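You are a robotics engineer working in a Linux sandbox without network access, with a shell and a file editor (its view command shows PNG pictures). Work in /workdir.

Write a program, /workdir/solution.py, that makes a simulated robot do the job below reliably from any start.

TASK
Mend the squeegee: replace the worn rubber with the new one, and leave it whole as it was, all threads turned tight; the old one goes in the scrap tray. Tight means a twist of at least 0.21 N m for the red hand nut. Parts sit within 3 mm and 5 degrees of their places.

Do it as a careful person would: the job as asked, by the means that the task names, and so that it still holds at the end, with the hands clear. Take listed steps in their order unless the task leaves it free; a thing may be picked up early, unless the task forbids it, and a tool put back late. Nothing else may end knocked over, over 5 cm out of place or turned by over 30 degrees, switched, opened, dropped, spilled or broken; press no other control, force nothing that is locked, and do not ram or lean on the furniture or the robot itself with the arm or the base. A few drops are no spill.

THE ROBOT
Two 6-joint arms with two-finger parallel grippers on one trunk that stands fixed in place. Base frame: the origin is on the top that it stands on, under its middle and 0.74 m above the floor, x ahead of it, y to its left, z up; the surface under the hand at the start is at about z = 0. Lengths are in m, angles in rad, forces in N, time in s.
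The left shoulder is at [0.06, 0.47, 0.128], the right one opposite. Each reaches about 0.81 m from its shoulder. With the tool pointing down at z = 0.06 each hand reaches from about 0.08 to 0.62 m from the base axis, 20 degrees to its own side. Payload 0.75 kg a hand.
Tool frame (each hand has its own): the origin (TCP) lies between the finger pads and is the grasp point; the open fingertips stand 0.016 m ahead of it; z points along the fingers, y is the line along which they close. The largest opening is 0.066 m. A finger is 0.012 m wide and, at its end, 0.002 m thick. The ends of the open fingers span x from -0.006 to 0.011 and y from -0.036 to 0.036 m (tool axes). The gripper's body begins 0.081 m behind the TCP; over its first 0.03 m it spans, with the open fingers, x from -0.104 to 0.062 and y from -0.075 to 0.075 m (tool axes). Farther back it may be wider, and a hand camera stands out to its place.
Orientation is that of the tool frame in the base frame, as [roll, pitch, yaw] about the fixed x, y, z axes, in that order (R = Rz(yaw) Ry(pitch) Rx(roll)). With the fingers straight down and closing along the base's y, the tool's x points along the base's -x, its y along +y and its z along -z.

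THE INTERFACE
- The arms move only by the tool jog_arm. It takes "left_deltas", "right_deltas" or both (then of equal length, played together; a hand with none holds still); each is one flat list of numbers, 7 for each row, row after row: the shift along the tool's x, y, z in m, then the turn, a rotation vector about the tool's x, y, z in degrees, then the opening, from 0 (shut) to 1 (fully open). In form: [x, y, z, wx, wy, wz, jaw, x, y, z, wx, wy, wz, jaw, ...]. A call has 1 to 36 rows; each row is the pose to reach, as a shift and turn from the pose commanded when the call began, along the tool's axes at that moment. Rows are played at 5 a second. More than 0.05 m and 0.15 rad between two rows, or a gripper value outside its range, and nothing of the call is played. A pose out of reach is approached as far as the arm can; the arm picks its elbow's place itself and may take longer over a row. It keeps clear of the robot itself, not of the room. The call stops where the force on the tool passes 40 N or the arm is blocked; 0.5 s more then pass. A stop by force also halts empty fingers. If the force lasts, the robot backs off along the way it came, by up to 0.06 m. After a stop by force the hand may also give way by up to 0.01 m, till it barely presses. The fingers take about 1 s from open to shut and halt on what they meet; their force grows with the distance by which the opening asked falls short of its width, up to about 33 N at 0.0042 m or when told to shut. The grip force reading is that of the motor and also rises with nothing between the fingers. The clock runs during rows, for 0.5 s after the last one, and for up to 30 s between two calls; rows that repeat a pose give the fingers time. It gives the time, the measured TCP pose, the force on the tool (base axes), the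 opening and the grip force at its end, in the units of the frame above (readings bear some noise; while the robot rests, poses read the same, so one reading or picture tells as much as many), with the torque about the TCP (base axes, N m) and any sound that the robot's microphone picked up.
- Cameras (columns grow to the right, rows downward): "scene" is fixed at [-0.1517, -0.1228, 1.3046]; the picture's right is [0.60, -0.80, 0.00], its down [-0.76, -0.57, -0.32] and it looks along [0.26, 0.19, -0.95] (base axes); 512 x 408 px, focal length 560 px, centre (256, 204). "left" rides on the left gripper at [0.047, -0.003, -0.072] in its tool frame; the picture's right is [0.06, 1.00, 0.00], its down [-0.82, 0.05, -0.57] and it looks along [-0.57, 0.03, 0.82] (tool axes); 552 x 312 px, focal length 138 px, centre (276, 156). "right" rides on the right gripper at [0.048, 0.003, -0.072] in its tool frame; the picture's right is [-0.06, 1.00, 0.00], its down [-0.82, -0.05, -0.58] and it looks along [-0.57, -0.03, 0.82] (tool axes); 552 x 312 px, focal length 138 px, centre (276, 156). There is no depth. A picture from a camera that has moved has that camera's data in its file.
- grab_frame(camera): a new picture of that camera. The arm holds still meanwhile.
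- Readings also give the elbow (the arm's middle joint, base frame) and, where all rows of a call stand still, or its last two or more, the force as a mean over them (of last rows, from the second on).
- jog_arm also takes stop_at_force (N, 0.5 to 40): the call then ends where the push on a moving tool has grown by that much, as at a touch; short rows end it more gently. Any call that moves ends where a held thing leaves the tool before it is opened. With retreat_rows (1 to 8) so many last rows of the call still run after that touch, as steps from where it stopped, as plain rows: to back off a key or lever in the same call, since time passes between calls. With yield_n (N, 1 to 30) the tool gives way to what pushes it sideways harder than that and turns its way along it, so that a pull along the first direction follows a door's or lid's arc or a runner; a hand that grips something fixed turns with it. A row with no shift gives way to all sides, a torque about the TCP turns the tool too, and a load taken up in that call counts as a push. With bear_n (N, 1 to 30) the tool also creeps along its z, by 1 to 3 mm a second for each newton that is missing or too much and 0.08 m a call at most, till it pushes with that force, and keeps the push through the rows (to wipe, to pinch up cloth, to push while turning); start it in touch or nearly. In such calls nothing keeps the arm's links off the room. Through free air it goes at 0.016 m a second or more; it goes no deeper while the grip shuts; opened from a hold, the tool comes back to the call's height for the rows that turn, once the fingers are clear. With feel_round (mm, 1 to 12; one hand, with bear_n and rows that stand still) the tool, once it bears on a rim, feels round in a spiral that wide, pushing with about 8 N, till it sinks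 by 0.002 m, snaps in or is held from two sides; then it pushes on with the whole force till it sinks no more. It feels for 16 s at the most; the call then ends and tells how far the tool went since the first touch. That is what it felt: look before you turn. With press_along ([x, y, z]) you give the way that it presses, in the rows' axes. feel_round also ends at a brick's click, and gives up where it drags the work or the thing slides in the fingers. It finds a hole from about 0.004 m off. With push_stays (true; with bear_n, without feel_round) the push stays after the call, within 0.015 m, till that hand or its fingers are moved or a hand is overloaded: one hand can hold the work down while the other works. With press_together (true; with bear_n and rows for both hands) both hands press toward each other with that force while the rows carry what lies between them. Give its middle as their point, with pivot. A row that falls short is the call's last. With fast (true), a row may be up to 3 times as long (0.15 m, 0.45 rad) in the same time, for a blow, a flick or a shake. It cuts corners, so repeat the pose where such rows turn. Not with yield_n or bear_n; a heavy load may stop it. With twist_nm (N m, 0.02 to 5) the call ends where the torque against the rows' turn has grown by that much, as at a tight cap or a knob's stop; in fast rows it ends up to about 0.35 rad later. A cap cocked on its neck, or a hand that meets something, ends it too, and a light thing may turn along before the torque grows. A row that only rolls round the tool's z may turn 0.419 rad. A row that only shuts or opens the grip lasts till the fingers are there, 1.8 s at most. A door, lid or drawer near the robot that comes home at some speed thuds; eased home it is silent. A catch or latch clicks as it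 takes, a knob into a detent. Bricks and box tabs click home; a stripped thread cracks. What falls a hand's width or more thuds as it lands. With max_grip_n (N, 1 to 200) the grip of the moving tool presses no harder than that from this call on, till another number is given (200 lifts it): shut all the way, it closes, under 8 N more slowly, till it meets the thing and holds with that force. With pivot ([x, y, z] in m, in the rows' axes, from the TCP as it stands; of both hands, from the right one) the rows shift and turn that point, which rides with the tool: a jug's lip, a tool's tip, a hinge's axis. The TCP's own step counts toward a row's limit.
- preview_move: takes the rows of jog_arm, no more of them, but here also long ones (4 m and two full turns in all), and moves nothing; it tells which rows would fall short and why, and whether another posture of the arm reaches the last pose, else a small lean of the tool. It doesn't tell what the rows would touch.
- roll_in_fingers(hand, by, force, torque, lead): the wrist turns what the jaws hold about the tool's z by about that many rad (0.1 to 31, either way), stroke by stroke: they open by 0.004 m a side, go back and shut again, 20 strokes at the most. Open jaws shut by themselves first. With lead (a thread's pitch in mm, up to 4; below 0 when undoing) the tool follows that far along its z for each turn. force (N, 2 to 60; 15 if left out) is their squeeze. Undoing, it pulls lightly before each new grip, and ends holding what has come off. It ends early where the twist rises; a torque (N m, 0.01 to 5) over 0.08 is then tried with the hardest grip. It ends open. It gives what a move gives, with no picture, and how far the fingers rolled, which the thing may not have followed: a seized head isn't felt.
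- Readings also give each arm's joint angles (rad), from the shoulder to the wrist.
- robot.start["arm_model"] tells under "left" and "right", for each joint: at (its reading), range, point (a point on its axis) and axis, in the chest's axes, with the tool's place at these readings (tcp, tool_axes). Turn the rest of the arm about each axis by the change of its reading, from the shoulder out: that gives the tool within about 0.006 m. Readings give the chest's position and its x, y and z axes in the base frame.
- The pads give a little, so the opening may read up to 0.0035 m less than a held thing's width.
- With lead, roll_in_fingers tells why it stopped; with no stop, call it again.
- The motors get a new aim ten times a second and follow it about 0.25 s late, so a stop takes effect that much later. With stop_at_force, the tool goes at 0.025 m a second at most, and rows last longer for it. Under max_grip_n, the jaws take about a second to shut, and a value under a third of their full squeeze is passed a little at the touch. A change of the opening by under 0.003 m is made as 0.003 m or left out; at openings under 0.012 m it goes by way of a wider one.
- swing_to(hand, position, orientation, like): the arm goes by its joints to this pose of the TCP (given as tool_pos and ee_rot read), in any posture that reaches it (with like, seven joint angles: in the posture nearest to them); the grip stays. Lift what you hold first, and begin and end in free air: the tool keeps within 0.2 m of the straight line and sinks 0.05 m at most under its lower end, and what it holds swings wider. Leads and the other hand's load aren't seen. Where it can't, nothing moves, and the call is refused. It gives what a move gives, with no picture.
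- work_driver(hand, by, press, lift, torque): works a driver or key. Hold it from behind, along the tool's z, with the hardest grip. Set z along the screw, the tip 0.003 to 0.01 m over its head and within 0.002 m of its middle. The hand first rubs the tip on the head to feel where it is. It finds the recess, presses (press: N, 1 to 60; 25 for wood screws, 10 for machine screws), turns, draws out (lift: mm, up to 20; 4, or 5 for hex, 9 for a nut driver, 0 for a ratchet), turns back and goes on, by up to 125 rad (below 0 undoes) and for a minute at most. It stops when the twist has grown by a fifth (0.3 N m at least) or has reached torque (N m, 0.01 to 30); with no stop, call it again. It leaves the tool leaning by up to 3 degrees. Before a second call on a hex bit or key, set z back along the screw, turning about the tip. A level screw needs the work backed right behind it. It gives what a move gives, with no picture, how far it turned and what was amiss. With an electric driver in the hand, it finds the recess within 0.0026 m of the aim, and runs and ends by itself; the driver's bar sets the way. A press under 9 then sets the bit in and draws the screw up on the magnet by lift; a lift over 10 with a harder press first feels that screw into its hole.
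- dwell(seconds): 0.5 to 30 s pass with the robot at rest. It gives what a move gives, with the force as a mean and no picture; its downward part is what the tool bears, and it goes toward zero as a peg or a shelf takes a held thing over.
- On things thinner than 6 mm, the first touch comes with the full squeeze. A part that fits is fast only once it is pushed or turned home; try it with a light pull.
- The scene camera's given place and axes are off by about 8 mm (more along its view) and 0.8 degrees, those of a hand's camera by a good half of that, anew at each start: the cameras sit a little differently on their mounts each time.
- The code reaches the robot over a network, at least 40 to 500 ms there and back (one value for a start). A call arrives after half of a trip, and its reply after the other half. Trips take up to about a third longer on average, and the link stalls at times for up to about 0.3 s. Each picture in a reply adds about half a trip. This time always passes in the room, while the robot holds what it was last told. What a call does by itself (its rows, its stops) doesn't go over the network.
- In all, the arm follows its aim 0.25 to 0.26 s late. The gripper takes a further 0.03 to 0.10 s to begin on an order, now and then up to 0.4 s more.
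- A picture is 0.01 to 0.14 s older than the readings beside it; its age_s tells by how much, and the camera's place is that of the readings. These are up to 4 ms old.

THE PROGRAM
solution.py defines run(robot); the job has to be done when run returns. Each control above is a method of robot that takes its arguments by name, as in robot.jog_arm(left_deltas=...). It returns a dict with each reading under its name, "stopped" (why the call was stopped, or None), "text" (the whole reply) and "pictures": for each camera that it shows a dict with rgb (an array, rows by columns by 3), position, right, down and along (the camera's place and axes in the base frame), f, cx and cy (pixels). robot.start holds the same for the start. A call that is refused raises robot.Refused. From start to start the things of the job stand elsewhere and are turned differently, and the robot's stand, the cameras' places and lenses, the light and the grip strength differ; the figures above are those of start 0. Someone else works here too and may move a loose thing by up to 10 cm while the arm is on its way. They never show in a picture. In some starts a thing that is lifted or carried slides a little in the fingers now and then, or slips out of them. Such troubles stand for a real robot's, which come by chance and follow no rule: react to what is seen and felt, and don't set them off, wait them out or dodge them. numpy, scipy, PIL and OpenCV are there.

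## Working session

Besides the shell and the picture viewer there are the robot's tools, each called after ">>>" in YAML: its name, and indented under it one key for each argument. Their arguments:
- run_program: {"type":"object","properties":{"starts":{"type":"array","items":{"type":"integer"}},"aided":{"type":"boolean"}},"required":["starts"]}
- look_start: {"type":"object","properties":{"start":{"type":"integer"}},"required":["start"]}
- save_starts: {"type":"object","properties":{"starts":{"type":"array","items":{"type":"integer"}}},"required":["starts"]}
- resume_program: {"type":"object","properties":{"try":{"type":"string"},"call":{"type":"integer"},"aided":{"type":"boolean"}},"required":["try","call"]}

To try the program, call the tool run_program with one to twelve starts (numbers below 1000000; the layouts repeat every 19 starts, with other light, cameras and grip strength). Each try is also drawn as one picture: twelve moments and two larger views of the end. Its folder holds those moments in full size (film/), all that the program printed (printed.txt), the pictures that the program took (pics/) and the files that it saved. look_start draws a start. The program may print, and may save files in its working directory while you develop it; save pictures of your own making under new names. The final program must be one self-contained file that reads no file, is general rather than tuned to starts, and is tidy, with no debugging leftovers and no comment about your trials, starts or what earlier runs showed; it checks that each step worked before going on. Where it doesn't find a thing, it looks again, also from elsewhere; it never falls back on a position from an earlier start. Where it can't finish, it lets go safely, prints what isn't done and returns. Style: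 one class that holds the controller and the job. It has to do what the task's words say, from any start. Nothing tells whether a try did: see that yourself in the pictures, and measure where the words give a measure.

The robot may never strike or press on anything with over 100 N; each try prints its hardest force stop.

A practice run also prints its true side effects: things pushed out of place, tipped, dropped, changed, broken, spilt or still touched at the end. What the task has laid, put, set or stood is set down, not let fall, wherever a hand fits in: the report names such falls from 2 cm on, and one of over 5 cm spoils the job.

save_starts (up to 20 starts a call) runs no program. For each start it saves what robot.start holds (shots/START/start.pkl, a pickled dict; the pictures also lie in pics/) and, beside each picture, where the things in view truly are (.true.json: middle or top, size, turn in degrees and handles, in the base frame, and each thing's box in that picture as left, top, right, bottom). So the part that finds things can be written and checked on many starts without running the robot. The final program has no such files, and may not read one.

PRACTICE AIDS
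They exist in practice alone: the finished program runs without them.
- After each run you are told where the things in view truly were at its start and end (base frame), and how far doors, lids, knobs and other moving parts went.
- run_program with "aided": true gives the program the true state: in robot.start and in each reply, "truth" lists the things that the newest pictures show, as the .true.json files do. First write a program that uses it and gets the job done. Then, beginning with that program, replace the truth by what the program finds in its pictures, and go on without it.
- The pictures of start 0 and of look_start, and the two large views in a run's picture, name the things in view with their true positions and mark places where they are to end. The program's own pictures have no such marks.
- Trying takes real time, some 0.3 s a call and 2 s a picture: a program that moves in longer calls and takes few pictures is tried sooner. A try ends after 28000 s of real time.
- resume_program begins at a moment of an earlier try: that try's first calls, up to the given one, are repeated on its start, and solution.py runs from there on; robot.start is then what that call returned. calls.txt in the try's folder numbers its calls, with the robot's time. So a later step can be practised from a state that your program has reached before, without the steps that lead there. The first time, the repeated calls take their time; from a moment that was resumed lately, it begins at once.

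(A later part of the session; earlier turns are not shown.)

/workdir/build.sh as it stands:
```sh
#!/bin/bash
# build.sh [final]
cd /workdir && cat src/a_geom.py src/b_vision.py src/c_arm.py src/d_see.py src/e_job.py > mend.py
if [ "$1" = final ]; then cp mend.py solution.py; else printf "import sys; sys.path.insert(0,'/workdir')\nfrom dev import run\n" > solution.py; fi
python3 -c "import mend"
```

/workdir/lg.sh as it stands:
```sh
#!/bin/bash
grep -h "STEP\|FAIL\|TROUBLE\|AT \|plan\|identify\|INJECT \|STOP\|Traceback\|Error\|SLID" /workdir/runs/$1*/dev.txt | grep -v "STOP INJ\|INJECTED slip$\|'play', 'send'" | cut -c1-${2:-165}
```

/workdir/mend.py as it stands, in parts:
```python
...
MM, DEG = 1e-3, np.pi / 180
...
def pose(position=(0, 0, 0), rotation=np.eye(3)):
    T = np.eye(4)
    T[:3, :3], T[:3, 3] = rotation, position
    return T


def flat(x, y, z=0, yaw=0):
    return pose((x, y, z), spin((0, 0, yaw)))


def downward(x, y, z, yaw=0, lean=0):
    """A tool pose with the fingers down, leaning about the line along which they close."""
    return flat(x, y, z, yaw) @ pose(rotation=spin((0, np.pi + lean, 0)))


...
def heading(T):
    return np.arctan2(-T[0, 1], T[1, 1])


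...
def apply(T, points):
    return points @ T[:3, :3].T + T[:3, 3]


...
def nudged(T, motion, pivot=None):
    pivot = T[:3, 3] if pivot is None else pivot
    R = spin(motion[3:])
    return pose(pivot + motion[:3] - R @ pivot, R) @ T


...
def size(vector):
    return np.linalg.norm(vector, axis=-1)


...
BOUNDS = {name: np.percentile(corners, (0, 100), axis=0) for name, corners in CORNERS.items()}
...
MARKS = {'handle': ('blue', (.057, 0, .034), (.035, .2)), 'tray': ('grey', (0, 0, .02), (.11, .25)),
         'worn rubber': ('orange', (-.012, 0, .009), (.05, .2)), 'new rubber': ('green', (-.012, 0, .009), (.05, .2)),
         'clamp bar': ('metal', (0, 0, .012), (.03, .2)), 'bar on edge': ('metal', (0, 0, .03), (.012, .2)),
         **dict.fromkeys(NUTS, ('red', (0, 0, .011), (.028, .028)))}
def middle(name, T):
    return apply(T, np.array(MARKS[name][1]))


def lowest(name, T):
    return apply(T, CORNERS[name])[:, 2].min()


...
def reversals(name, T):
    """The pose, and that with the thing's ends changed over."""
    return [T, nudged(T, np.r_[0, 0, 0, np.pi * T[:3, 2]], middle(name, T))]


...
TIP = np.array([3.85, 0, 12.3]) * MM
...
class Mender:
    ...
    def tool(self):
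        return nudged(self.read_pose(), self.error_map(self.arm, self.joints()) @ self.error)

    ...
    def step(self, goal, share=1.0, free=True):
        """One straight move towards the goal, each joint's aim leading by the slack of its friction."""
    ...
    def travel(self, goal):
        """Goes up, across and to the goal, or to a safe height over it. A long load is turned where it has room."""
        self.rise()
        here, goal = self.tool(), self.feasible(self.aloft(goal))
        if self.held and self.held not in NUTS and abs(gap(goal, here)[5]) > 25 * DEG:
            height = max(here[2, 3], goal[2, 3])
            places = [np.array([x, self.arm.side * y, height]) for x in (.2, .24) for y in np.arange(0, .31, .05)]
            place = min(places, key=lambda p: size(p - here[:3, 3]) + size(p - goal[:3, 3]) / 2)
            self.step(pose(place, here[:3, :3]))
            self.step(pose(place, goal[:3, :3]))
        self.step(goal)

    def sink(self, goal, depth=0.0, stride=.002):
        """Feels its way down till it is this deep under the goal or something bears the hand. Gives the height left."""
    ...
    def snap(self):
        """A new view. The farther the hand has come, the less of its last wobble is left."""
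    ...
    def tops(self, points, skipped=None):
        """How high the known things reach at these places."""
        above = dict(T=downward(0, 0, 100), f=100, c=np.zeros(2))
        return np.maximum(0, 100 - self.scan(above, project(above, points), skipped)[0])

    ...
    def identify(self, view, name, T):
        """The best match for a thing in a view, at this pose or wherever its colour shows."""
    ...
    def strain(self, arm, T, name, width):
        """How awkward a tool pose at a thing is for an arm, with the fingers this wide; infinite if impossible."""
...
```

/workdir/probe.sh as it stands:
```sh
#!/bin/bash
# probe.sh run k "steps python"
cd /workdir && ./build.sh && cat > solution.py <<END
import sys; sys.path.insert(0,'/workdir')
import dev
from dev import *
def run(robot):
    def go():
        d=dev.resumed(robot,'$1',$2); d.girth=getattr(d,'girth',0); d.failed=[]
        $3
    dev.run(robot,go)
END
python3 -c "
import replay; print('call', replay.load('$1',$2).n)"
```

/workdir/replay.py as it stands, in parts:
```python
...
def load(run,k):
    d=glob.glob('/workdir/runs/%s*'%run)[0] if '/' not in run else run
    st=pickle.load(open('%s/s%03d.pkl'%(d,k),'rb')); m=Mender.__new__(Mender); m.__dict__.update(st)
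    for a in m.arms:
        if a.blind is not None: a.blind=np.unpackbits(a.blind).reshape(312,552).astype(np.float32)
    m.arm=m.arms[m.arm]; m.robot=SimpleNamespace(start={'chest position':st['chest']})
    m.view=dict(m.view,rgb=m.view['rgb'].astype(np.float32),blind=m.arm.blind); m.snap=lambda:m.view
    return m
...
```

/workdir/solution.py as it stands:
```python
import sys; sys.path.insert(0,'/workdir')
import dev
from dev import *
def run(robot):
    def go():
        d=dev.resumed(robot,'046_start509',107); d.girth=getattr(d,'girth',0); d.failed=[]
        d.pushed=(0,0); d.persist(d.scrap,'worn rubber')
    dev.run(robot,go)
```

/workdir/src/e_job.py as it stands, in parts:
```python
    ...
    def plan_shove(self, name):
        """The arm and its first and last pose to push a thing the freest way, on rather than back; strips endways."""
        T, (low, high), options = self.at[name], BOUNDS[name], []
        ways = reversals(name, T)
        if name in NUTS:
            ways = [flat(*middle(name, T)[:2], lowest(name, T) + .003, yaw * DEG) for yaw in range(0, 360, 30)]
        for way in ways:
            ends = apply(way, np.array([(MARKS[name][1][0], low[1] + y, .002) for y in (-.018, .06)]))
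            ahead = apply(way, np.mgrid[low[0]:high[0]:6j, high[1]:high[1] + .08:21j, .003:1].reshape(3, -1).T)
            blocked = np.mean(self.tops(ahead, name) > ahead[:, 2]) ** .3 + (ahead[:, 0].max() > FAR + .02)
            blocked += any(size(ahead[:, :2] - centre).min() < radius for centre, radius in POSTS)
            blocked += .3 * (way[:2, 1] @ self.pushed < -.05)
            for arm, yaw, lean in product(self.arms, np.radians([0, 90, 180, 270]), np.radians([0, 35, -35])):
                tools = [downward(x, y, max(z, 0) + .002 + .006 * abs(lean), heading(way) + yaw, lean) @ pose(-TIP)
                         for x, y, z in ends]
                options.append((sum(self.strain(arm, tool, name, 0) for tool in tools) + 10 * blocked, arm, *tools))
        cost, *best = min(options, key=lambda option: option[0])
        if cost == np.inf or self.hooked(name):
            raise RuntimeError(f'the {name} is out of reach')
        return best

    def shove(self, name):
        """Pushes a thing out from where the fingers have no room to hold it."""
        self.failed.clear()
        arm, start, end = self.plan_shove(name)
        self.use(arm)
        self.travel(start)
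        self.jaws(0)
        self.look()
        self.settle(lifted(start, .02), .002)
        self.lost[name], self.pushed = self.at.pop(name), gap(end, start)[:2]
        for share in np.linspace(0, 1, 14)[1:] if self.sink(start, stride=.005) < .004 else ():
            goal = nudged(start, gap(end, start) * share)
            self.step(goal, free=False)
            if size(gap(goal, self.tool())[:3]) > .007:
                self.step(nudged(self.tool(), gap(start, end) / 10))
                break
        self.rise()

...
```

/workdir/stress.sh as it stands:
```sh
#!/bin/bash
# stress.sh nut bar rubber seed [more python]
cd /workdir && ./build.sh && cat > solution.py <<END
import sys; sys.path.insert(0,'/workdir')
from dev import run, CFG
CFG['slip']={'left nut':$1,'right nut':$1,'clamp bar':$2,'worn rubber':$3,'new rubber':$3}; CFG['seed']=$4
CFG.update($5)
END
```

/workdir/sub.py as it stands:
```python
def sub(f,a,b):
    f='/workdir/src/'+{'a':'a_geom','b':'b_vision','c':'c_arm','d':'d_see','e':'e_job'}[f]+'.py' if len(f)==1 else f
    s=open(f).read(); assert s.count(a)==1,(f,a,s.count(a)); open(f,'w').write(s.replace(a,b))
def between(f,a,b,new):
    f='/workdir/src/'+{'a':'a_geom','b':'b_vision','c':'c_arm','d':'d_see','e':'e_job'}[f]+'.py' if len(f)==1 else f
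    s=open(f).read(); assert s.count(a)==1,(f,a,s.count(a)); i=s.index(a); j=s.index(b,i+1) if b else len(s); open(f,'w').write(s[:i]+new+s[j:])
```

>>> resume_program:
  try: "046_start509"
  call: 448
  aided: true

```text
start 509: the program ran to its end; ended at 1270 s after 306 calls; force stops 0; side effects: none; picture: runs/047_start509/film.png
truly, at the start (base frame, m): new rubber middle [0.394, -0.336, 0.005], turned -22.0 degrees; clamp bar middle [0.28, 0.0, 0.035], turned -90.0 degrees; red hand nut middle [0.28, 0.055, 0.049], turned -90.0 degrees; red hand nut middle [0.28, -0.055, 0.049], turned -90.0 degrees; worn rubber middle [0.268, 0.0, 0.025], turned -90.0 degrees; scrap tray top [0.257, 0.283, 0.004], turned -72.0 degrees; squeegee handle middle [0.31, 0.0, 0.032], turned -90.0 degrees; scrap tray middle [0.257, 0.283, 0.015], turned -72.0 degrees; leaflet middle [0.538, 0.103, 0.133], turned -70.0 degrees
truly, at the end (base frame, m): new rubber middle [0.394, -0.336, 0.005], turned -22.0 degrees; clamp bar middle [0.162, -0.006, 0.006], turned -89.0 degrees; red hand nut middle [0.121, 0.192, 0.008], turned -109.0 degrees; red hand nut middle [0.185, -0.204, 0.008], turned -112.0 degrees; worn rubber middle [0.258, 0.282, 0.009], turned -72.0 degrees; scrap tray top [0.258, 0.283, 0.004], turned -72.0 degrees; scrap tray middle [0.258, 0.283, 0.015], turned -72.0 degrees; leaflet middle [0.538, 0.103, 0.133], turned -70.0 degrees; squeegee handle middle [0.31, 0.0, 0.032], turned -90.0 degrees
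TROUBLE scrap worn rubber: the fingers met something beside the worn rubber
TROUBLE scrap worn rubber: the fingers met something beside the worn rubber
injected {} twists [] slips 0
```

```bash
cd /workdir && cut -c1-175 runs/047_start509/dev.txt | head -120
```

```text
#448 t=676 STEP scrap worn rubber
  #450 v108 l identify tray merit 0.95 (0.96/0.95) fits 2 1s [257.8 287.4  15. ] yaw 17 tilt 0
  AT tray [257.8 287.4  15. ] yaw 17 tilt 0
  #452 v109 l identify worn rubber merit 0.97 (0.97/0.96) fits 3 1s [216.2  20.4   4.5] yaw -179 tilt 0
  AT worn rubber [216.2  20.4   4.5] yaw -179 tilt 0
  #454 v110 l identify worn rubber merit 0.96 (0.97/0.96) fits 3 1s [216.   20.1   4.5] yaw -179 tilt 0
  AT worn rubber [216.   20.1   4.5] yaw -179 tilt 0
  plan worn rubber to [269.3 290.9   4. ] tilt 0 None 3.1s
  plan worn rubber to [ 60. 180.   0.] tilt 0 None 2.9s
  plan worn rubber to [220.  20.   0.] tilt 0 None 3.3s
  plan worn rubber to [ 47.5 180.   10.6] tilt 55 None 1.8s
  plan worn rubber to [207.5  20.   10.6] tilt 55 None 1.6s
  plan worn rubber to [ 62.3 180.   30.3] tilt 55 None 1.5s
  plan worn rubber to [222.3  20.   30.3] tilt 55 None 1.5s
  #454 plan SHOVE worn rubber
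  #457 v111.1 l shove [-0.9 -0.5  0.8] [ 0.1 -0.1 -0.1] crade 0.86/0.59 hande 0.74/0.25 leftt 0.92/0.88 clamr 0.69/0.50 trayy 0.95/0.95 wornr 0.83/0.67
  #463 sink left -0.2 [ 0.2  0.7 -0.2] [ 0.2  0.1 -0.3] [0.3, -0.5, 3.4]
  #480 v112 l identify worn rubber merit 0.97 (0.97/0.96) fits 13 3s [216.2 -47.1   4.5] yaw 179 tilt 0 | true [219. -52.   5.] yaw 0 tilt 180
  #485 v113 r identify worn rubber merit 0.95 (0.95/0.95) fits 3 1s [216.  -46.8   4.5] yaw 180 tilt 0 | true [219. -52.   5.] yaw 0 tilt 180
  AT worn rubber [216.  -46.8   4.5] yaw 180 tilt 0 | true [219. -52.   5.] yaw 0 tilt 180
  plan worn rubber to [269.3 290.9   4. ] tilt 0 None 3.3s
  plan worn rubber to [ 60. 180.   0.] tilt 0 None 3.6s
  plan worn rubber to [220. -40.   0.] tilt 0 None 3.0s
  plan worn rubber to [ 47.5 180.   10.6] tilt 55 None 1.5s
  plan worn rubber to [207.5 -40.   10.6] tilt 55 None 1.5s
  plan worn rubber to [ 62.3 180.   30.3] tilt 55 None 1.5s
  plan worn rubber to [222.3 -40.   30.3] tilt 55 None 1.8s
  #485 plan SHOVE worn rubber
  #489 v114.1 r shove [-0.1  0.1 -0.2] [-0.   0.1 -0.1] crade 0.92/0.78 right 0.94/0.93 clamr 0.56/0.33 wornr 0.85/0.80
  #495 sink left -1.3 [-0.2 -0.2 -1.3] [-0.2  0.2  0.1] [1.3, 1.0, 3.6]
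  #512 v115 r identify worn rubber merit 0.95 (0.96/0.95) fits 14 3s [216.1  20.4   4.5] yaw -179 tilt 0 | true [219.  16.   5.] yaw 2 tilt 180
  #515 v116 l identify worn rubber merit 0.96 (0.97/0.95) fits 3 2s [216.5  20.5   4.5] yaw -179 tilt 0 | true [219.  16.   5.] yaw 2 tilt 180
  AT worn rubber [216.5  20.5   4.5] yaw -179 tilt 0 | true [219.  16.   5.] yaw 2 tilt 180
  plan worn rubber to [269.3 290.9   4. ] tilt 0 None 3.2s
  plan worn rubber to [ 60. 180.   0.] tilt 0 None 3.3s
  plan worn rubber to [220.  20.   0.] tilt 0 None 3.1s
  plan worn rubber to [ 47.5 180.   10.6] tilt 55 None 1.6s
  plan worn rubber to [207.5  20.   10.6] tilt 55 None 1.7s
  plan worn rubber to [ 62.3 180.   30.3] tilt 55 None 1.6s
  plan worn rubber to [222.3  20.   30.3] tilt 55 None 1.6s
  #515 plan SHOVE worn rubber
  #518 v117.1 l shove [-0.5 -0.4 -0.1] [ 0.   0.1 -0.1] crade 0.95/0.91 hande 0.81/0.67 leftt 0.93/0.91 clamr 0.73/0.60 trayy 0.88/0.82 wornr 0.84/0.71
  #526 sink left -0.8 [-0.4  0.  -0.8] [0.1 0.2 0. ] [0.2, -2.0, 3.5]
  #543 v118 l identify worn rubber merit 0.96 (0.97/0.96) fits 14 3s [215.7 -47.8   4.5] yaw 179 tilt 0
  #546 v119 r identify worn rubber merit 0.96 (0.96/0.95) fits 3 1s [215.6 -47.6   4.5] yaw 179 tilt 0
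  AT worn rubber [215.6 -47.6   4.5] yaw 179 tilt 0
  plan worn rubber to [269.3 290.9   4. ] tilt 0 None 3.6s
  plan worn rubber to [ 60. 180.   0.] tilt 0 None 3.3s
  plan worn rubber to [220. -40.   0.] tilt 0 right tip [-12.   75.    7.7] yaw 89 lean -24 3.4s
  #550 v120.1 r still_there [-1.6  1.7  0.3] [0.2 0.4 0.3] crade 0.94/0.92 hande 0.91/0.91 leftt 0.78/0.67 clamr 0.90/0.88 trayy 0.74/0.67 wornr 0.96/0.96
  #558 v121.1 r still_there [-1.2  1.2  0.1] [0.1 0.4 0.3] crade 0.92/0.89 hande 0.81/0.67 leftt 0.80/0.67 right 0.82/0.00 clamr 0.91/0.86 trayy 0.73/0.69 wornr 0.95/0.94
  #562 sink left 8.8 [0.7 0.3 8.8] [ 0.7 -0.1 -0.2] [-5.4, -14.2, 25.3]
  #562 t=917 FAIL ['scrap', 'fetch', 'pick'] 
TROUBLE scrap worn rubber: the fingers met something beside the worn rubber
#563 t=918 STEP scrap worn rubber
  #568 v122 l identify tray merit 0.96 (0.97/0.96) fits 2 1s [257.5 288.3  15. ] yaw 17 tilt 0
  AT tray [257.5 288.3  15. ] yaw 17 tilt 0
  #572 v123 r identify worn rubber merit 0.94 (0.95/0.94) fits 3 1s [215.6 -47.8   4.5] yaw 179 tilt 0
  AT worn rubber [215.6 -47.8   4.5] yaw 179 tilt 0
  #574 v124 r identify worn rubber merit 0.96 (0.97/0.95) fits 3 1s [215.6 -47.9   4.5] yaw 179 tilt 0
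  AT worn rubber [215.6 -47.9   4.5] yaw 179 tilt 0
  plan worn rubber to [268.9 291.9   4. ] tilt 0 None 3.4s
  plan worn rubber to [ 60. 180.   0.] tilt 0 None 3.3s
  plan worn rubber to [220. -40.   0.] tilt 0 right tip [-12.   75.    7.7] yaw -91 lean 24 3.2s
  #578 v125.1 r still_there [-0.7  0.9  0.3] [0.2 0.3 0.2] crade 0.98/0.94 hande 0.94/0.83 right 0.89/0.89 new r 0.52/0.41 clamr 0.94/0.82 wornr 0.97/0.94
  #581 v126.1 r still_there [-0.9  0.5  0.2] [0.1 0.5 0.2] crade 0.96/0.93 hande 0.90/0.82 right 0.90/0.84 new r 0.48/0.00 clamr 0.96/0.82 wornr 0.96/0.93
  #585 sink left 9.4 [-0.4  0.7  9.4] [0.6 0.1 0.2] [-3.7, -6.2, 17.8]
  #585 t=967 FAIL ['scrap', 'fetch', 'pick'] 
TROUBLE scrap worn rubber: the fingers met something beside the worn rubber
#586 t=969 STEP scrap worn rubber
  #591 v127 l identify tray merit 0.97 (0.98/0.97) fits 2 1s [257.8 287.4  15. ] yaw 17 tilt 0
  AT tray [257.8 287.4  15. ] yaw 17 tilt 0
  #595 v128 r identify worn rubber merit 0.96 (0.97/0.95) fits 3 1s [215.7 -47.8   4.5] yaw 179 tilt 0
  AT worn rubber [215.7 -47.8   4.5] yaw 179 tilt 0
  #597 v129 r identify worn rubber merit 0.96 (0.97/0.96) fits 3 1s [215.8 -47.8   4.5] yaw 179 tilt 0
  AT worn rubber [215.8 -47.8   4.5] yaw 179 tilt 0
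  plan worn rubber to [269.2 291.    4. ] tilt 0 None 3.5s
  plan worn rubber to [ 60. 180.   0.] tilt 0 None 3.4s
  plan worn rubber to [220. -40.   0.] tilt 0 right tip [-12.   75.    7.7] yaw 89 lean -24 3.4s
  #597 plan SHOVE worn rubber
  #601 v130.1 r shove [-0.3 -0.4 -0.3] [-0.1  0.1 -0. ] crade 0.91/0.71 right 0.94/0.93 clamr 0.43/0.33 wornr 0.85/0.80
  #606 sink left -1.9 [-0.8  0.1 -1.9] [0.  0.5 0.3] [-1.6, -1.7, 3.2]
  #623 v131 r identify worn rubber merit 0.97 (0.97/0.96) fits 14 3s [216.9  18.5   4.5] yaw 180 tilt 0 | true [219.  14.   5.] yaw 0 tilt 180
  #626 v132 l identify worn rubber merit 0.96 (0.97/0.95) fits 3 1s [216.7  18.4   4.5] yaw 180 tilt 0 | true [219.  14.   5.] yaw 0 tilt 180
  AT worn rubber [216.7  18.4   4.5] yaw 180 tilt 0 | true [219.  14.   5.] yaw 0 tilt 180
  plan worn rubber to [269.2 291.    4. ] tilt 0 None 3.2s
  plan worn rubber to [ 60. 180.   0.] tilt 0 None 3.0s
  plan worn rubber to [220.  20.   0.] tilt 0 None 3.1s
  plan worn rubber to [ 47.5 180.   10.6] tilt 55 None 1.7s
  plan worn rubber to [207.5  20.   10.6] tilt 55 None 1.5s
  plan worn rubber to [ 62.3 180.   30.3] tilt 55 None 1.7s
  plan worn rubber to [222.3  20.   30.3] tilt 55 None 1.6s
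  #626 plan SHOVE worn rubber
  #630 v133.1 l shove [-0.7 -0.6 -0.2] [0.  0.1 0.1] crade 0.95/0.91 hande 0.83/0.71 leftt 0.93/0.91 clamr 0.71/0.50 trayy 0.90/0.89 wornr 0.85/0.75
  #635 sink left -1.4 [ 0.3  0.3 -1.4] [ 0.3 -0.  -0.1] [1.6, -1.4, 3.6]
  #653 v134 l identify worn rubber merit 0.97 (0.97/0.96) fits 14 3s [217.4 -49.8   4.5] yaw 179 tilt 0 | true [220. -54.   5.] yaw -1 tilt 180
  #656 v135 r identify worn rubber merit 0.96 (0.97/0.95) fits 3 1s [217.4 -49.5   4.5] yaw 179 tilt 0 | true [220. -54.   5.] yaw -1 tilt 180
  AT worn rubber [217.4 -49.5   4.5] yaw 179 tilt 0 | true [220. -54.   5.] yaw -1 tilt 180
  plan worn rubber to [269.2 291.    4. ] tilt 0 None 3.2s
  plan worn rubber to [ 60. 180.   0.] tilt 0 None 3.1s
  plan worn rubber to [220. -40.   0.] tilt 0 right tip [-12.  75.   6.] yaw 89 lean -36 3.1s
  #661 v136.1 r still_there [-0.9  1.4  0.9] [0.2 0.5 0.2] crade 0.95/0.94 hande 0.91/0.89 leftt 0.78/0.67 clamr 0.94/0.92 trayy 0.65/0.62 wornr 0.97/0.96
  #668 v137.1 r still_there [-1.   0.4  0.9] [0.  0.3 0.1] crade 0.91/0.90 hande 0.86/0.67 leftt 0.71/0.67 right 0.87/0.82 clamr 0.89/0.83 trayy 0.68/0.61 wornr 0.93/0.89
  #672 sink left -1.3 [-0.7 -0.5 -1.3] [-0.   0.1 -0.1] [-2.1, -2.9, 4.7]
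  #673 v138.1 r pick [-0.4 -0.7 -0.1] [-0.3  0.1  0. ] crade 0.94/0.85 hande 0.87/0.80 leftt 0.64/0.50 right 0.87/0.83 clamr 0.78/0.50 trayy 0.37/0.31 wornr 0.96/0.95
  #682 v139.1 r still_there [-0.1  0.1  0.1] [-0. -0.  0.] crade 0.94/0.83 hande 0.78/0.00 leftt 0.43/0.00 right 0.94/0.93 clamr 0.71/0.60 trayy 0.62/0.61 wornr 0.91/0.89
  #685 v140.1 r check_grasp [-0.7  1.2  0.3] [0.1 0.2 0. ] crade 0.96/0.95 hande 0.93/0.91 leftt 0.67/0.50 clamr 0.89/0.87 trayy 0.67/0.50 wornr 0.91/0.88
  #693 v141.1 r check_grasp [-0.8  0.1  0.5] [-0.1  0.1  0.2] crade 0.97/0.96 hande 0.58/0.00 leftt 0.64/0.62 right 0.87/0.87 clamr 0.79/0.60 trayy 0.79/0.65 wornr 0.92/0.83
  #702 sink left 0.5 [-0.6 -0.3  0.5] [-0.2  0.1 -0.2] [-0.6, 0.5, 7.7]
  #710 v142 r identify worn rubber merit 0.91 (0.91/0.90) fits 3 1s [207.  -42.1   4.5] yaw 180 tilt 0
  AT worn rubber [207.  -42.1   4.5] yaw 180 tilt 0
  plan worn rubber to [269.2 291.    4. ] tilt 0 left tip [-12.   75.    3.3] yaw -90 lean -12 4.2s
  #715 v143.1 l still_there [-0.4 -1.2  0.6] [-0.1  0.1  0. ] crade 0.96/0.94 hande 0.92/0.88 right 0.88/0.86 new r 0.83/0.82 clamr 0.92/0.89 wornr 0.96/0.92
  #719 v144.1 l still_there [-0.  -0.8  0.1] [-0.1  0.2 -0.1] crade 0.95/0.94 hande 0.82/0.79 right 0.88/0.87 new r 0.81/0.80 clamr 0.92/0.89 wornr 0.95/0.93
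  #724 sink left 0.2 [0.4 0.3 0.2] [ 0.2 -0.1 -0.3] [1.6, -3.2, 2.7]
  #725 v145.1 l pick [-0.5 -0.4  0.2] [-0.1 -0.   0. ] crade 0.88/0.00 hande 0.88/0.88 right 0.90/0.89 new r 0.81/0.80 clamr 0.92/0.90 wornr 0.95/0.94
  #727 v146.1 l still_there [-0.2 -0.1  0.4] [ 0.1 -0.  -0. ] crade 0.81/0.00 hande 0.91/0.90 right 0.88/0.86 new r 0.64/0.50 clamr 0.93/0.91 wornr 0.81/0.73
  #731 v147.1 l check_grasp [ 0.5 -0.8 -0.1] [ 0.   0.1 -0. ] crade 0.85/0.79 hande 0.93/0.93 leftt 0.94/0.92 new r 0.90/0.80 trayy 0.94/0.00 wornr 0.94/0.93
  #734 v148.1 l check_grasp [-0.2 -0.1  0.3] [ 0.  0. -0.] crade 0.87/0.78 hande 0.93/0.89 leftt 0.90/0.85 new r 0.89/0.75 trayy 0.90/0.71 wornr 0.94/0.90
  #738 sink left 0.1 [-0.  -1.1  0.1] [-0.2  0.2  0.3] [0.9, -0.2, 3.1]
```

```bash
cd /workdir && cat > tmp/t9.py <<'END'
import sys; sys.path.insert(0,'/workdir')
import replay
from mend import *
np.set_printoptions(suppress=True,linewidth=200,precision=1)
run,k,name=sys.argv[1].split(':')
m=replay.load(run,int(k))
r=m.identify(m.snap(),name,m.lost.get(name)); m.at[name]=r.T
for n,T in m.at.items(): print(n,apply(T,BOUNDS[n].mean(0))*1000,heading(T)/DEG)
self=m; print('pushed',m.pushed)
T,(low,high)=self.at[name],BOUNDS[name]
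for way in reversals(name,T):
    ends = apply(way, np.array([(MARKS[name][1][0], low[1] + y, .002) for y in (-.018, .06)]))
    ahead = apply(way, np.mgrid[low[0]:high[0]:6j, high[1]:high[1] + .08:21j, .003:1].reshape(3, -1).T)
    print(way[:2,1],ends*1000,np.mean(self.tops(ahead, name) > ahead[:, 2]))
    for arm, yaw, lean in product(self.arms, np.radians([0, 90, 180, 270]), np.radians([0, 35, -35])):
        tools = [downward(x, y, max(z, 0) + .002 + .006 * abs(lean), heading(way) + yaw, lean) @ pose(-TIP) for x, y, z in ends]
        c=[self.strain(arm, tool, name, 0) for tool in tools]
        if sum(c)<np.inf: print('  ',arm.name,yaw/DEG,lean/DEG,c)
END
python3 tmp/t9.py "047_start509:113:worn rubber"
```

```text
cradle [308.9   3.6  12.1] -0.5903652309175142
handle [307.4   4.4  32. ] -0.3488108602584247
left nut [119.6 198.2   8. ] 179.95149664807508
right nut [ 180.9 -199.2    8. ] 179.8106945923862
new rubber [ 389.3 -333.8    4.5] 67.84823915412743
clamp bar [158.9  -0.3   6. ] 0.4161513494172289
tray [259.3 288.2  15. ] 17.24676549922058
worn rubber [216.  -46.8   4.5] 179.56183383217754
pushed [ 0.  -0.1]
[-0. -1.] [[216.9  71.2   2. ]
 [216.4  -6.8   2. ]] 0.047619047619047616
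   left 0.0 0.0 [np.float64(0.1914462506117522), np.float64(0.18581884718592362)]
   left 0.0 35.0 [np.float64(1.261265595113358), np.float64(1.4796066998477533)]
   left 0.0 -35.0 [np.float64(1.3778399586386776), np.float64(1.4002361765940332)]
   left 90.0 0.0 [np.float64(0.03490574295205924), np.float64(0.029253111642287947)]
   left 90.0 -35.0 [np.float64(1.822149161306007), np.float64(1.6842424693095677)]
   left 180.0 0.0 [np.float64(0.12093332476084287), np.float64(0.1268038642497002)]
   left 180.0 -35.0 [np.float64(1.3448812310558569), np.float64(1.332813195686534)]
   left 270.0 0.0 [np.float64(0.2785352273759731), np.float64(1.1613769663016011)]
   left 270.0 35.0 [np.float64(2.680599001644374), np.float64(1.8549286818512338)]
   right 0.0 0.0 [np.float64(0.49356587573097976), np.float64(0.18763825879393456)]
   right 0.0 35.0 [np.float64(1.2858454174916738), np.float64(1.4773009057474764)]
   right 90.0 0.0 [np.float64(1.9120691016574198), np.float64(0.7895310595475795)]
   right 180.0 0.0 [np.float64(0.5167255165185245), np.float64(0.12492322678761712)]
   right 180.0 -35.0 [np.float64(1.32092927355137), np.float64(1.3350926367441096)]
   right 270.0 0.0 [np.float64(0.5175958362446068), np.float64(0.03109781862077952)]
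   right 270.0 -35.0 [np.float64(1.6911062150423166), np.float64(2.0574732418244146)]
[0. 1.] [[ 215.1 -164.8    2. ]
 [ 215.7  -86.8    2. ]] 0.0
   left 270.0 -35.0 [np.float64(1.191494041224515), np.float64(1.2412581217446734)]
   right 0.0 0.0 [np.float64(0.10971597446589722), np.float64(0.11855786201043338)]
   right 0.0 -35.0 [np.float64(1.3570294911360847), np.float64(1.3470193863133526)]
   right 90.0 0.0 [np.float64(0.04573748430746118), np.float64(0.037221021376608855)]
   right 90.0 -35.0 [np.float64(1.9017458662390871), np.float64(2.1277124678440353)]
   right 180.0 0.0 [np.float64(0.2022677017784665), np.float64(0.19373515104803696)]
   right 180.0 35.0 [np.float64(1.2484361260892216), np.float64(1.2590567860452548)]
   right 180.0 -35.0 [np.float64(1.3976129072879429), np.float64(1.3833679694762293)]
   right 270.0 0.0 [np.float64(0.26732342221219335), np.float64(0.27619075840015833)]
   right 270.0 35.0 [np.float64(1.8418382815453807), np.float64(2.1550996708064565)]
   right 270.0 -35.0 [np.float64(2.756184489906977), np.float64(2.932369915216284)]
```

View /workdir/runs/047_start509/film.png

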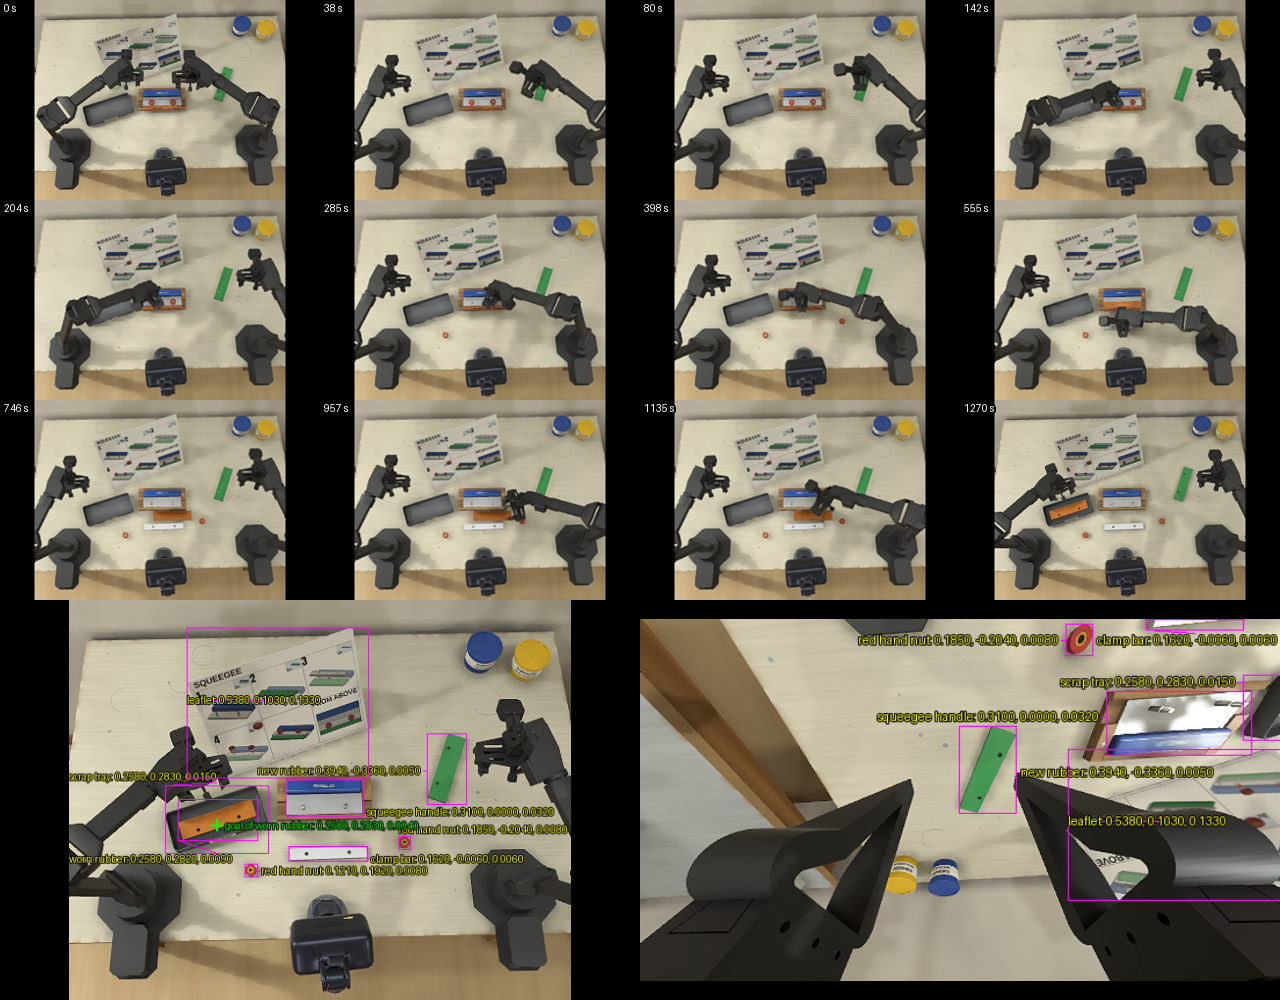

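```bash
cd /workdir && cat > tmp/e2.py <<'END'
import sys; sys.path.insert(0,'/workdir')
from sub import *
sub('e', """        ways = reversals(name, T)
        if name in NUTS:
            ways = [flat(*middle(name, T)[:2], lowest(name, T) + .003, yaw * DEG) for yaw in range(0, 360, 30)]
        for way in ways:
            ends = apply(way, np.array([(MARKS[name][1][0], low[1] + y, .002) for y in (-.018, .06)]))
            ahead = apply(way, np.mgrid[low[0]:high[0]:6j, high[1]:high[1] + .08:21j, .003:1].reshape(3, -1).T)
""", """        ways = product(reversals(name, T), (.025, .055, .09))
        if name in NUTS:
            ways = [(flat(*middle(name, T)[:2], lowest(name, T) + .003, yaw * DEG), .055) for yaw in range(0, 360, 30)]
        for way, run in ways:
            ends = apply(way, np.array([(MARKS[name][1][0], low[1] + y, .002) for y in (-.018, run)]))
            ahead = apply(way, np.mgrid[low[0]:high[0]:6j, high[1]:high[1] + run + .012:21j, .003:1].reshape(3, -1).T)
""")
sub('e', """            blocked += .3 * (way[:2, 1] @ self.pushed < -.05)
""", """            cost = 10 * blocked + 3 * (way[:2, 1] @ self.pushed < -.03) - 20 * run
""")
sub('e', """sum(self.strain(arm, tool, name, 0) for tool in tools) + 10 * blocked, arm""", """cost + sum(self.strain(arm, tool, name, 0) for tool in tools), arm""")
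sub('e', """        for share in np.linspace(0, 1, 14)[1:] if self.sink(start, stride=.005) < .004 else ():
            goal = nudged(start, gap(end, start) * share)
            self.step(goal, free=False)
            if size(gap(goal, self.tool())[:3]) > .007:
                self.step(nudged(self.tool(), gap(start, end) / 10))
                break
""", """        count = int(size(self.pushed) / .006)
        for k in range(count) if self.sink(start, stride=.005) < .004 else ():
            goal = nudged(start, gap(end, start) * (k + 1) / count)
            self.step(goal, free=False)
            if size(gap(goal, self.tool())[:3]) > .007:
                self.step(nudged(self.tool(), 1.3 * gap(start, end) / count))
                break
""")
END
python3 tmp/e2.py; sed -i 's/for way, run in ways:/for way, length in ways:/; s/for y in (-.018, run)/for y in (-.018, length)/; s/ - 20 \* run$/ - 20 * length/' src/e_job.py
python3 - <<'END'
import sys; sys.path.insert(0,'/workdir')
from sub import *
sub('e', """            ahead = apply(way, np.mgrid[low[0]:high[0]:6j, high[1]:high[1] + run + .012:21j, .003:1].reshape(3, -1).T)
""", """            swept = np.mgrid[low[0]:high[0]:6j, high[1]:high[1] + length + .012:21j, .003:1]
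            ahead = apply(way, swept.reshape(3, -1).T)
""")
END
awk 'length>120' src/*.py; sed -n '/def plan_shove/,/def fetch/p' src/e_job.py; ./probe.sh 046_start509 107 "d.pushed=(0,0); d.persist(d.scrap,'worn rubber')"
```

```text
    def plan_shove(self, name):
        """The arm and its first and last pose to push a thing the freest way, on rather than back; strips endways."""
        T, (low, high), options = self.at[name], BOUNDS[name], []
        ways = product(reversals(name, T), (.025, .055, .09))
        if name in NUTS:
            ways = [(flat(*middle(name, T)[:2], lowest(name, T) + .003, yaw * DEG), .055) for yaw in range(0, 360, 30)]
        for way, length in ways:
            ends = apply(way, np.array([(MARKS[name][1][0], low[1] + y, .002) for y in (-.018, length)]))
            swept = np.mgrid[low[0]:high[0]:6j, high[1]:high[1] + length + .012:21j, .003:1]
            ahead = apply(way, swept.reshape(3, -1).T)
            blocked = np.mean(self.tops(ahead, name) > ahead[:, 2]) ** .3 + (ahead[:, 0].max() > FAR + .02)
            blocked += any(size(ahead[:, :2] - centre).min() < radius for centre, radius in POSTS)
            cost = 10 * blocked + 3 * (way[:2, 1] @ self.pushed < -.03) - 20 * length
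            for arm, yaw, lean in product(self.arms, np.radians([0, 90, 180, 270]), np.radians([0, 35, -35])):
                tools = [downward(x, y, max(z, 0) + .002 + .006 * abs(lean), heading(way) + yaw, lean) @ pose(-TIP)
                         for x, y, z in ends]
                options.append((cost + sum(self.strain(arm, tool, name, 0) for tool in tools), arm, *tools))
        cost, *best = min(options, key=lambda option: option[0])
        if cost == np.inf or self.hooked(name):
            raise RuntimeError(f'the {name} is out of reach')
        return best

    def shove(self, name):
        """Pushes a thing out from where the fingers have no room to hold it."""
        self.failed.clear()
        arm, start, end = self.plan_shove(name)
        self.use(arm)
        self.travel(start)
        self.jaws(0)
        self.look()
        self.settle(lifted(start, .02), .002)
        self.lost[name], self.pushed = self.at.pop(name), gap(end, start)[:2]
        count = int(size(self.pushed) / .006)
        for k in range(count) if self.sink(start, stride=.005) < .004 else ():
            goal = nudged(start, gap(end, start) * (k + 1) / count)
            self.step(goal, free=False)
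            if size(gap(goal, self.tool())[:3]) > .007:
                self.step(nudged(self.tool(), 1.3 * gap(start, end) / count))
                break
        self.rise()

    def fetch(self, name, goal):
call 448
```

>>> resume_program:
  try: "046_start509"
  call: 448
  aided: true

```text
start 509: the program ran to its end; ended at 902 s after 141 calls; force stops 0; side effects: none; picture: runs/048_start509/film.png
truly, at the start (base frame, m): new rubber middle [0.394, -0.336, 0.005], turned -22.0 degrees; clamp bar middle [0.28, 0.0, 0.035], turned -90.0 degrees; red hand nut middle [0.28, 0.055, 0.049], turned -90.0 degrees; red hand nut middle [0.28, -0.055, 0.049], turned -90.0 degrees; worn rubber middle [0.268, 0.0, 0.025], turned -90.0 degrees; scrap tray top [0.257, 0.283, 0.004], turned -72.0 degrees; squeegee handle middle [0.31, 0.0, 0.032], turned -90.0 degrees; scrap tray middle [0.257, 0.283, 0.015], turned -72.0 degrees; leaflet middle [0.538, 0.103, 0.133], turned -70.0 degrees
truly, at the end (base frame, m): new rubber middle [0.394, -0.336, 0.005], turned -22.0 degrees; clamp bar middle [0.162, -0.006, 0.006], turned -89.0 degrees; red hand nut middle [0.121, 0.192, 0.008], turned -109.0 degrees; red hand nut middle [0.185, -0.204, 0.008], turned -112.0 degrees; worn rubber middle [0.258, 0.282, 0.009], turned 108.0 degrees; scrap tray top [0.257, 0.283, 0.004], turned -72.0 degrees; scrap tray middle [0.257, 0.283, 0.015], turned -72.0 degrees; squeegee handle middle [0.31, 0.0, 0.032], turned -90.0 degrees; leaflet middle [0.538, 0.103, 0.133], turned -70.0 degrees
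TROUBLE scrap worn rubber: a pose is out of reach
injected {} twists [] slips 0
```

```bash
cd /workdir && ./lg.sh 048_start509 | head -70
```

```text
#448 t=676 STEP scrap worn rubber
  #450 v108 l identify tray merit 0.95 (0.95/0.94) fits 2 1s [257.9 287.4  15. ] yaw 17 tilt 0
  AT tray [257.9 287.4  15. ] yaw 17 tilt 0
  #452 v109 l identify worn rubber merit 0.97 (0.97/0.96) fits 3 1s [216.3  20.4   4.5] yaw -179 tilt 0
  AT worn rubber [216.3  20.4   4.5] yaw -179 tilt 0
  #454 v110 l identify worn rubber merit 0.94 (0.95/0.94) fits 3 1s [216.1  20.1   4.5] yaw -179 tilt 0
  AT worn rubber [216.1  20.1   4.5] yaw -179 tilt 0
  plan worn rubber to [269.3 290.9   4. ] tilt 0 None 3.0s
  plan worn rubber to [ 60. 180.   0.] tilt 0 None 3.0s
  plan worn rubber to [220.  20.   0.] tilt 0 None 3.2s
  plan worn rubber to [ 47.5 180.   10.6] tilt 55 None 1.5s
  plan worn rubber to [207.5  20.   10.6] tilt 55 None 1.5s
  plan worn rubber to [ 62.3 180.   30.3] tilt 55 None 1.4s
  plan worn rubber to [222.3  20.   30.3] tilt 55 None 1.4s
  #454 plan SHOVE worn rubber
  #485 v112 l identify worn rubber merit 0.97 (0.97/0.96) fits 12 3s [216.  -77.1   4.5] yaw 179 tilt 0 | true [219. -82.   5.] yaw 0 tilt 180
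  #489 v113 r identify worn rubber merit 0.96 (0.97/0.95) fits 3 1s [215.9 -76.9   4.5] yaw 179 tilt 0 | true [219. -82.   5.] yaw 0 tilt 180
  AT worn rubber [215.9 -76.9   4.5] yaw 179 tilt 0 | true [219. -82.   5.] yaw 0 tilt 180
  plan worn rubber to [269.3 290.9   4. ] tilt 0 left tip [-12.   75.    4.7] yaw 89 lean 24 4.6s
  #509 t=795 FAIL ['scrap', 'put', 'travel', 'step', 'posture', 'aim', 'inverse'] 
TROUBLE scrap worn rubber: a pose is out of reach
#533 t=830 STEP scrap worn rubber
  #537 v118 l identify tray merit 0.96 (0.96/0.96) fits 2 1s [257.9 287.4  15. ] yaw 17 tilt 0 | true [257. 283.  15.] yaw 18 tilt 0
  AT tray [257.9 287.4  15. ] yaw 17 tilt 0 | true [257. 283.  15.] yaw 18 tilt 0
  #539 v119 l identify worn rubber merit 0.96 (0.96/0.95) fits 3 1s [ 46.5 181.7   4.3] yaw 0 tilt 0 | true [ 48. 175.   5.] yaw 181 tilt 180
  AT worn rubber [ 46.5 181.7   4.3] yaw 0 tilt 0 | true [ 48. 175.   5.] yaw 181 tilt 180
  #541 v120 l identify worn rubber merit 0.96 (0.97/0.96) fits 3 1s [ 46.6 181.9   4.3] yaw 0 tilt 0 | true [ 48. 175.   5.] yaw 181 tilt 180
  AT worn rubber [ 46.6 181.9   4.3] yaw 0 tilt 0 | true [ 48. 175.   5.] yaw 181 tilt 180
  plan worn rubber to [269.3 291.    4. ] tilt 0 left tip [-12.  -0.   2.] yaw -90 lean 0 0.1s
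  #587 v127 l identify tray merit 0.94 (0.94/0.94) fits 2 1s [257.9 287.4  15. ] yaw 17 tilt 0 | true [257. 283.  15.] yaw 18 tilt 0
  AT tray [257.9 287.4  15. ] yaw 17 tilt 0 | true [257. 283.  15.] yaw 18 tilt 0
  #589 v128 l identify worn rubber merit 0.91 (0.97/0.96) fits 3 1s [258.1 287.1   9.1] yaw 17 tilt 0 | true [258. 282.   9.] yaw 198 tilt 180
  AT worn rubber [258.1 287.1   9.1] yaw 17 tilt 0 | true [258. 282.   9.] yaw 198 tilt 180
  AT worn rubber [258.1 287.1   9.1] yaw 17 tilt 0 | true [258. 282.   9.] yaw 198 tilt 180
```

```bash
cd /workdir && python3 - <<'END'
import sys; sys.path.insert(0,'/workdir')
from sub import *
sub('c', """            height = max(here[2, 3], goal[2, 3])
            places = [np.array([x, self.arm.side * y, height]) for x in (.2, .24) for y in np.arange(0, .31, .05)]
            place = min(places, key=lambda p: size(p - here[:3, 3]) + size(p - goal[:3, 3]) / 2)
            self.step(pose(place, here[:3, :3]))
            self.step(pose(place, goal[:3, :3]))
""", """            turns = [[pose((x, self.arm.side * y, max(here[2, 3], goal[2, 3])), T[:3, :3]) for T in (here, goal)]
                     for x in (.2, .24) for y in np.arange(0, .31, .05)]
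            turns.sort(key=lambda turn: size(gap(turn[0], here)[:3]) + size(gap(turn[1], goal)[:3]) / 2)
            for T in next((turn for turn in turns if all(map(self.reaches, turn))), turns[0]):
                self.step(T)
""")
END
awk 'length>120' src/*.py; ./probe.sh 048_start509 113 "d.persist(d.scrap,'worn rubber')"
```

```text
call 489
```

>>> resume_program:
  try: "048_start509"
  call: 489
  aided: true

```text
start 509: the program ran to its end; ended at 865 s after 68 calls; force stops 0; side effects: none; picture: runs/049_start509/film.png
truly, at the start (base frame, m): new rubber middle [0.394, -0.336, 0.005], turned -22.0 degrees; clamp bar middle [0.28, 0.0, 0.035], turned -90.0 degrees; red hand nut middle [0.28, 0.055, 0.049], turned -90.0 degrees; red hand nut middle [0.28, -0.055, 0.049], turned -90.0 degrees; worn rubber middle [0.268, 0.0, 0.025], turned -90.0 degrees; scrap tray top [0.257, 0.283, 0.004], turned -72.0 degrees; squeegee handle middle [0.31, 0.0, 0.032], turned -90.0 degrees; scrap tray middle [0.257, 0.283, 0.015], turned -72.0 degrees; leaflet middle [0.538, 0.103, 0.133], turned -70.0 degrees
truly, at the end (base frame, m): new rubber middle [0.394, -0.336, 0.005], turned -22.0 degrees; clamp bar middle [0.162, -0.006, 0.006], turned -89.0 degrees; red hand nut middle [0.121, 0.192, 0.008], turned -109.0 degrees; red hand nut middle [0.185, -0.204, 0.008], turned -112.0 degrees; worn rubber middle [0.256, 0.284, 0.009], turned 108.0 degrees; scrap tray top [0.257, 0.283, 0.004], turned -72.0 degrees; scrap tray middle [0.257, 0.283, 0.015], turned -72.0 degrees; squeegee handle middle [0.31, 0.0, 0.032], turned -90.0 degrees; leaflet middle [0.538, 0.103, 0.133], turned -70.0 degrees
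injected {} twists [] slips 0
```

```bash
cd /workdir && cp -r src tmp/src_v5 && ./stress.sh 0.7 0.4 0.4 11 "early=1,most=2,span=(.03,.25)" && cat solution.py
```

```text
import sys; sys.path.insert(0,'/workdir')
from dev import run, CFG
CFG['slip']={'left nut':0.7,'right nut':0.7,'clamp bar':0.4,'worn rubber':0.4,'new rubber':0.4}; CFG['seed']=11
CFG.update(early=1,most=2,span=(.03,.25))
```

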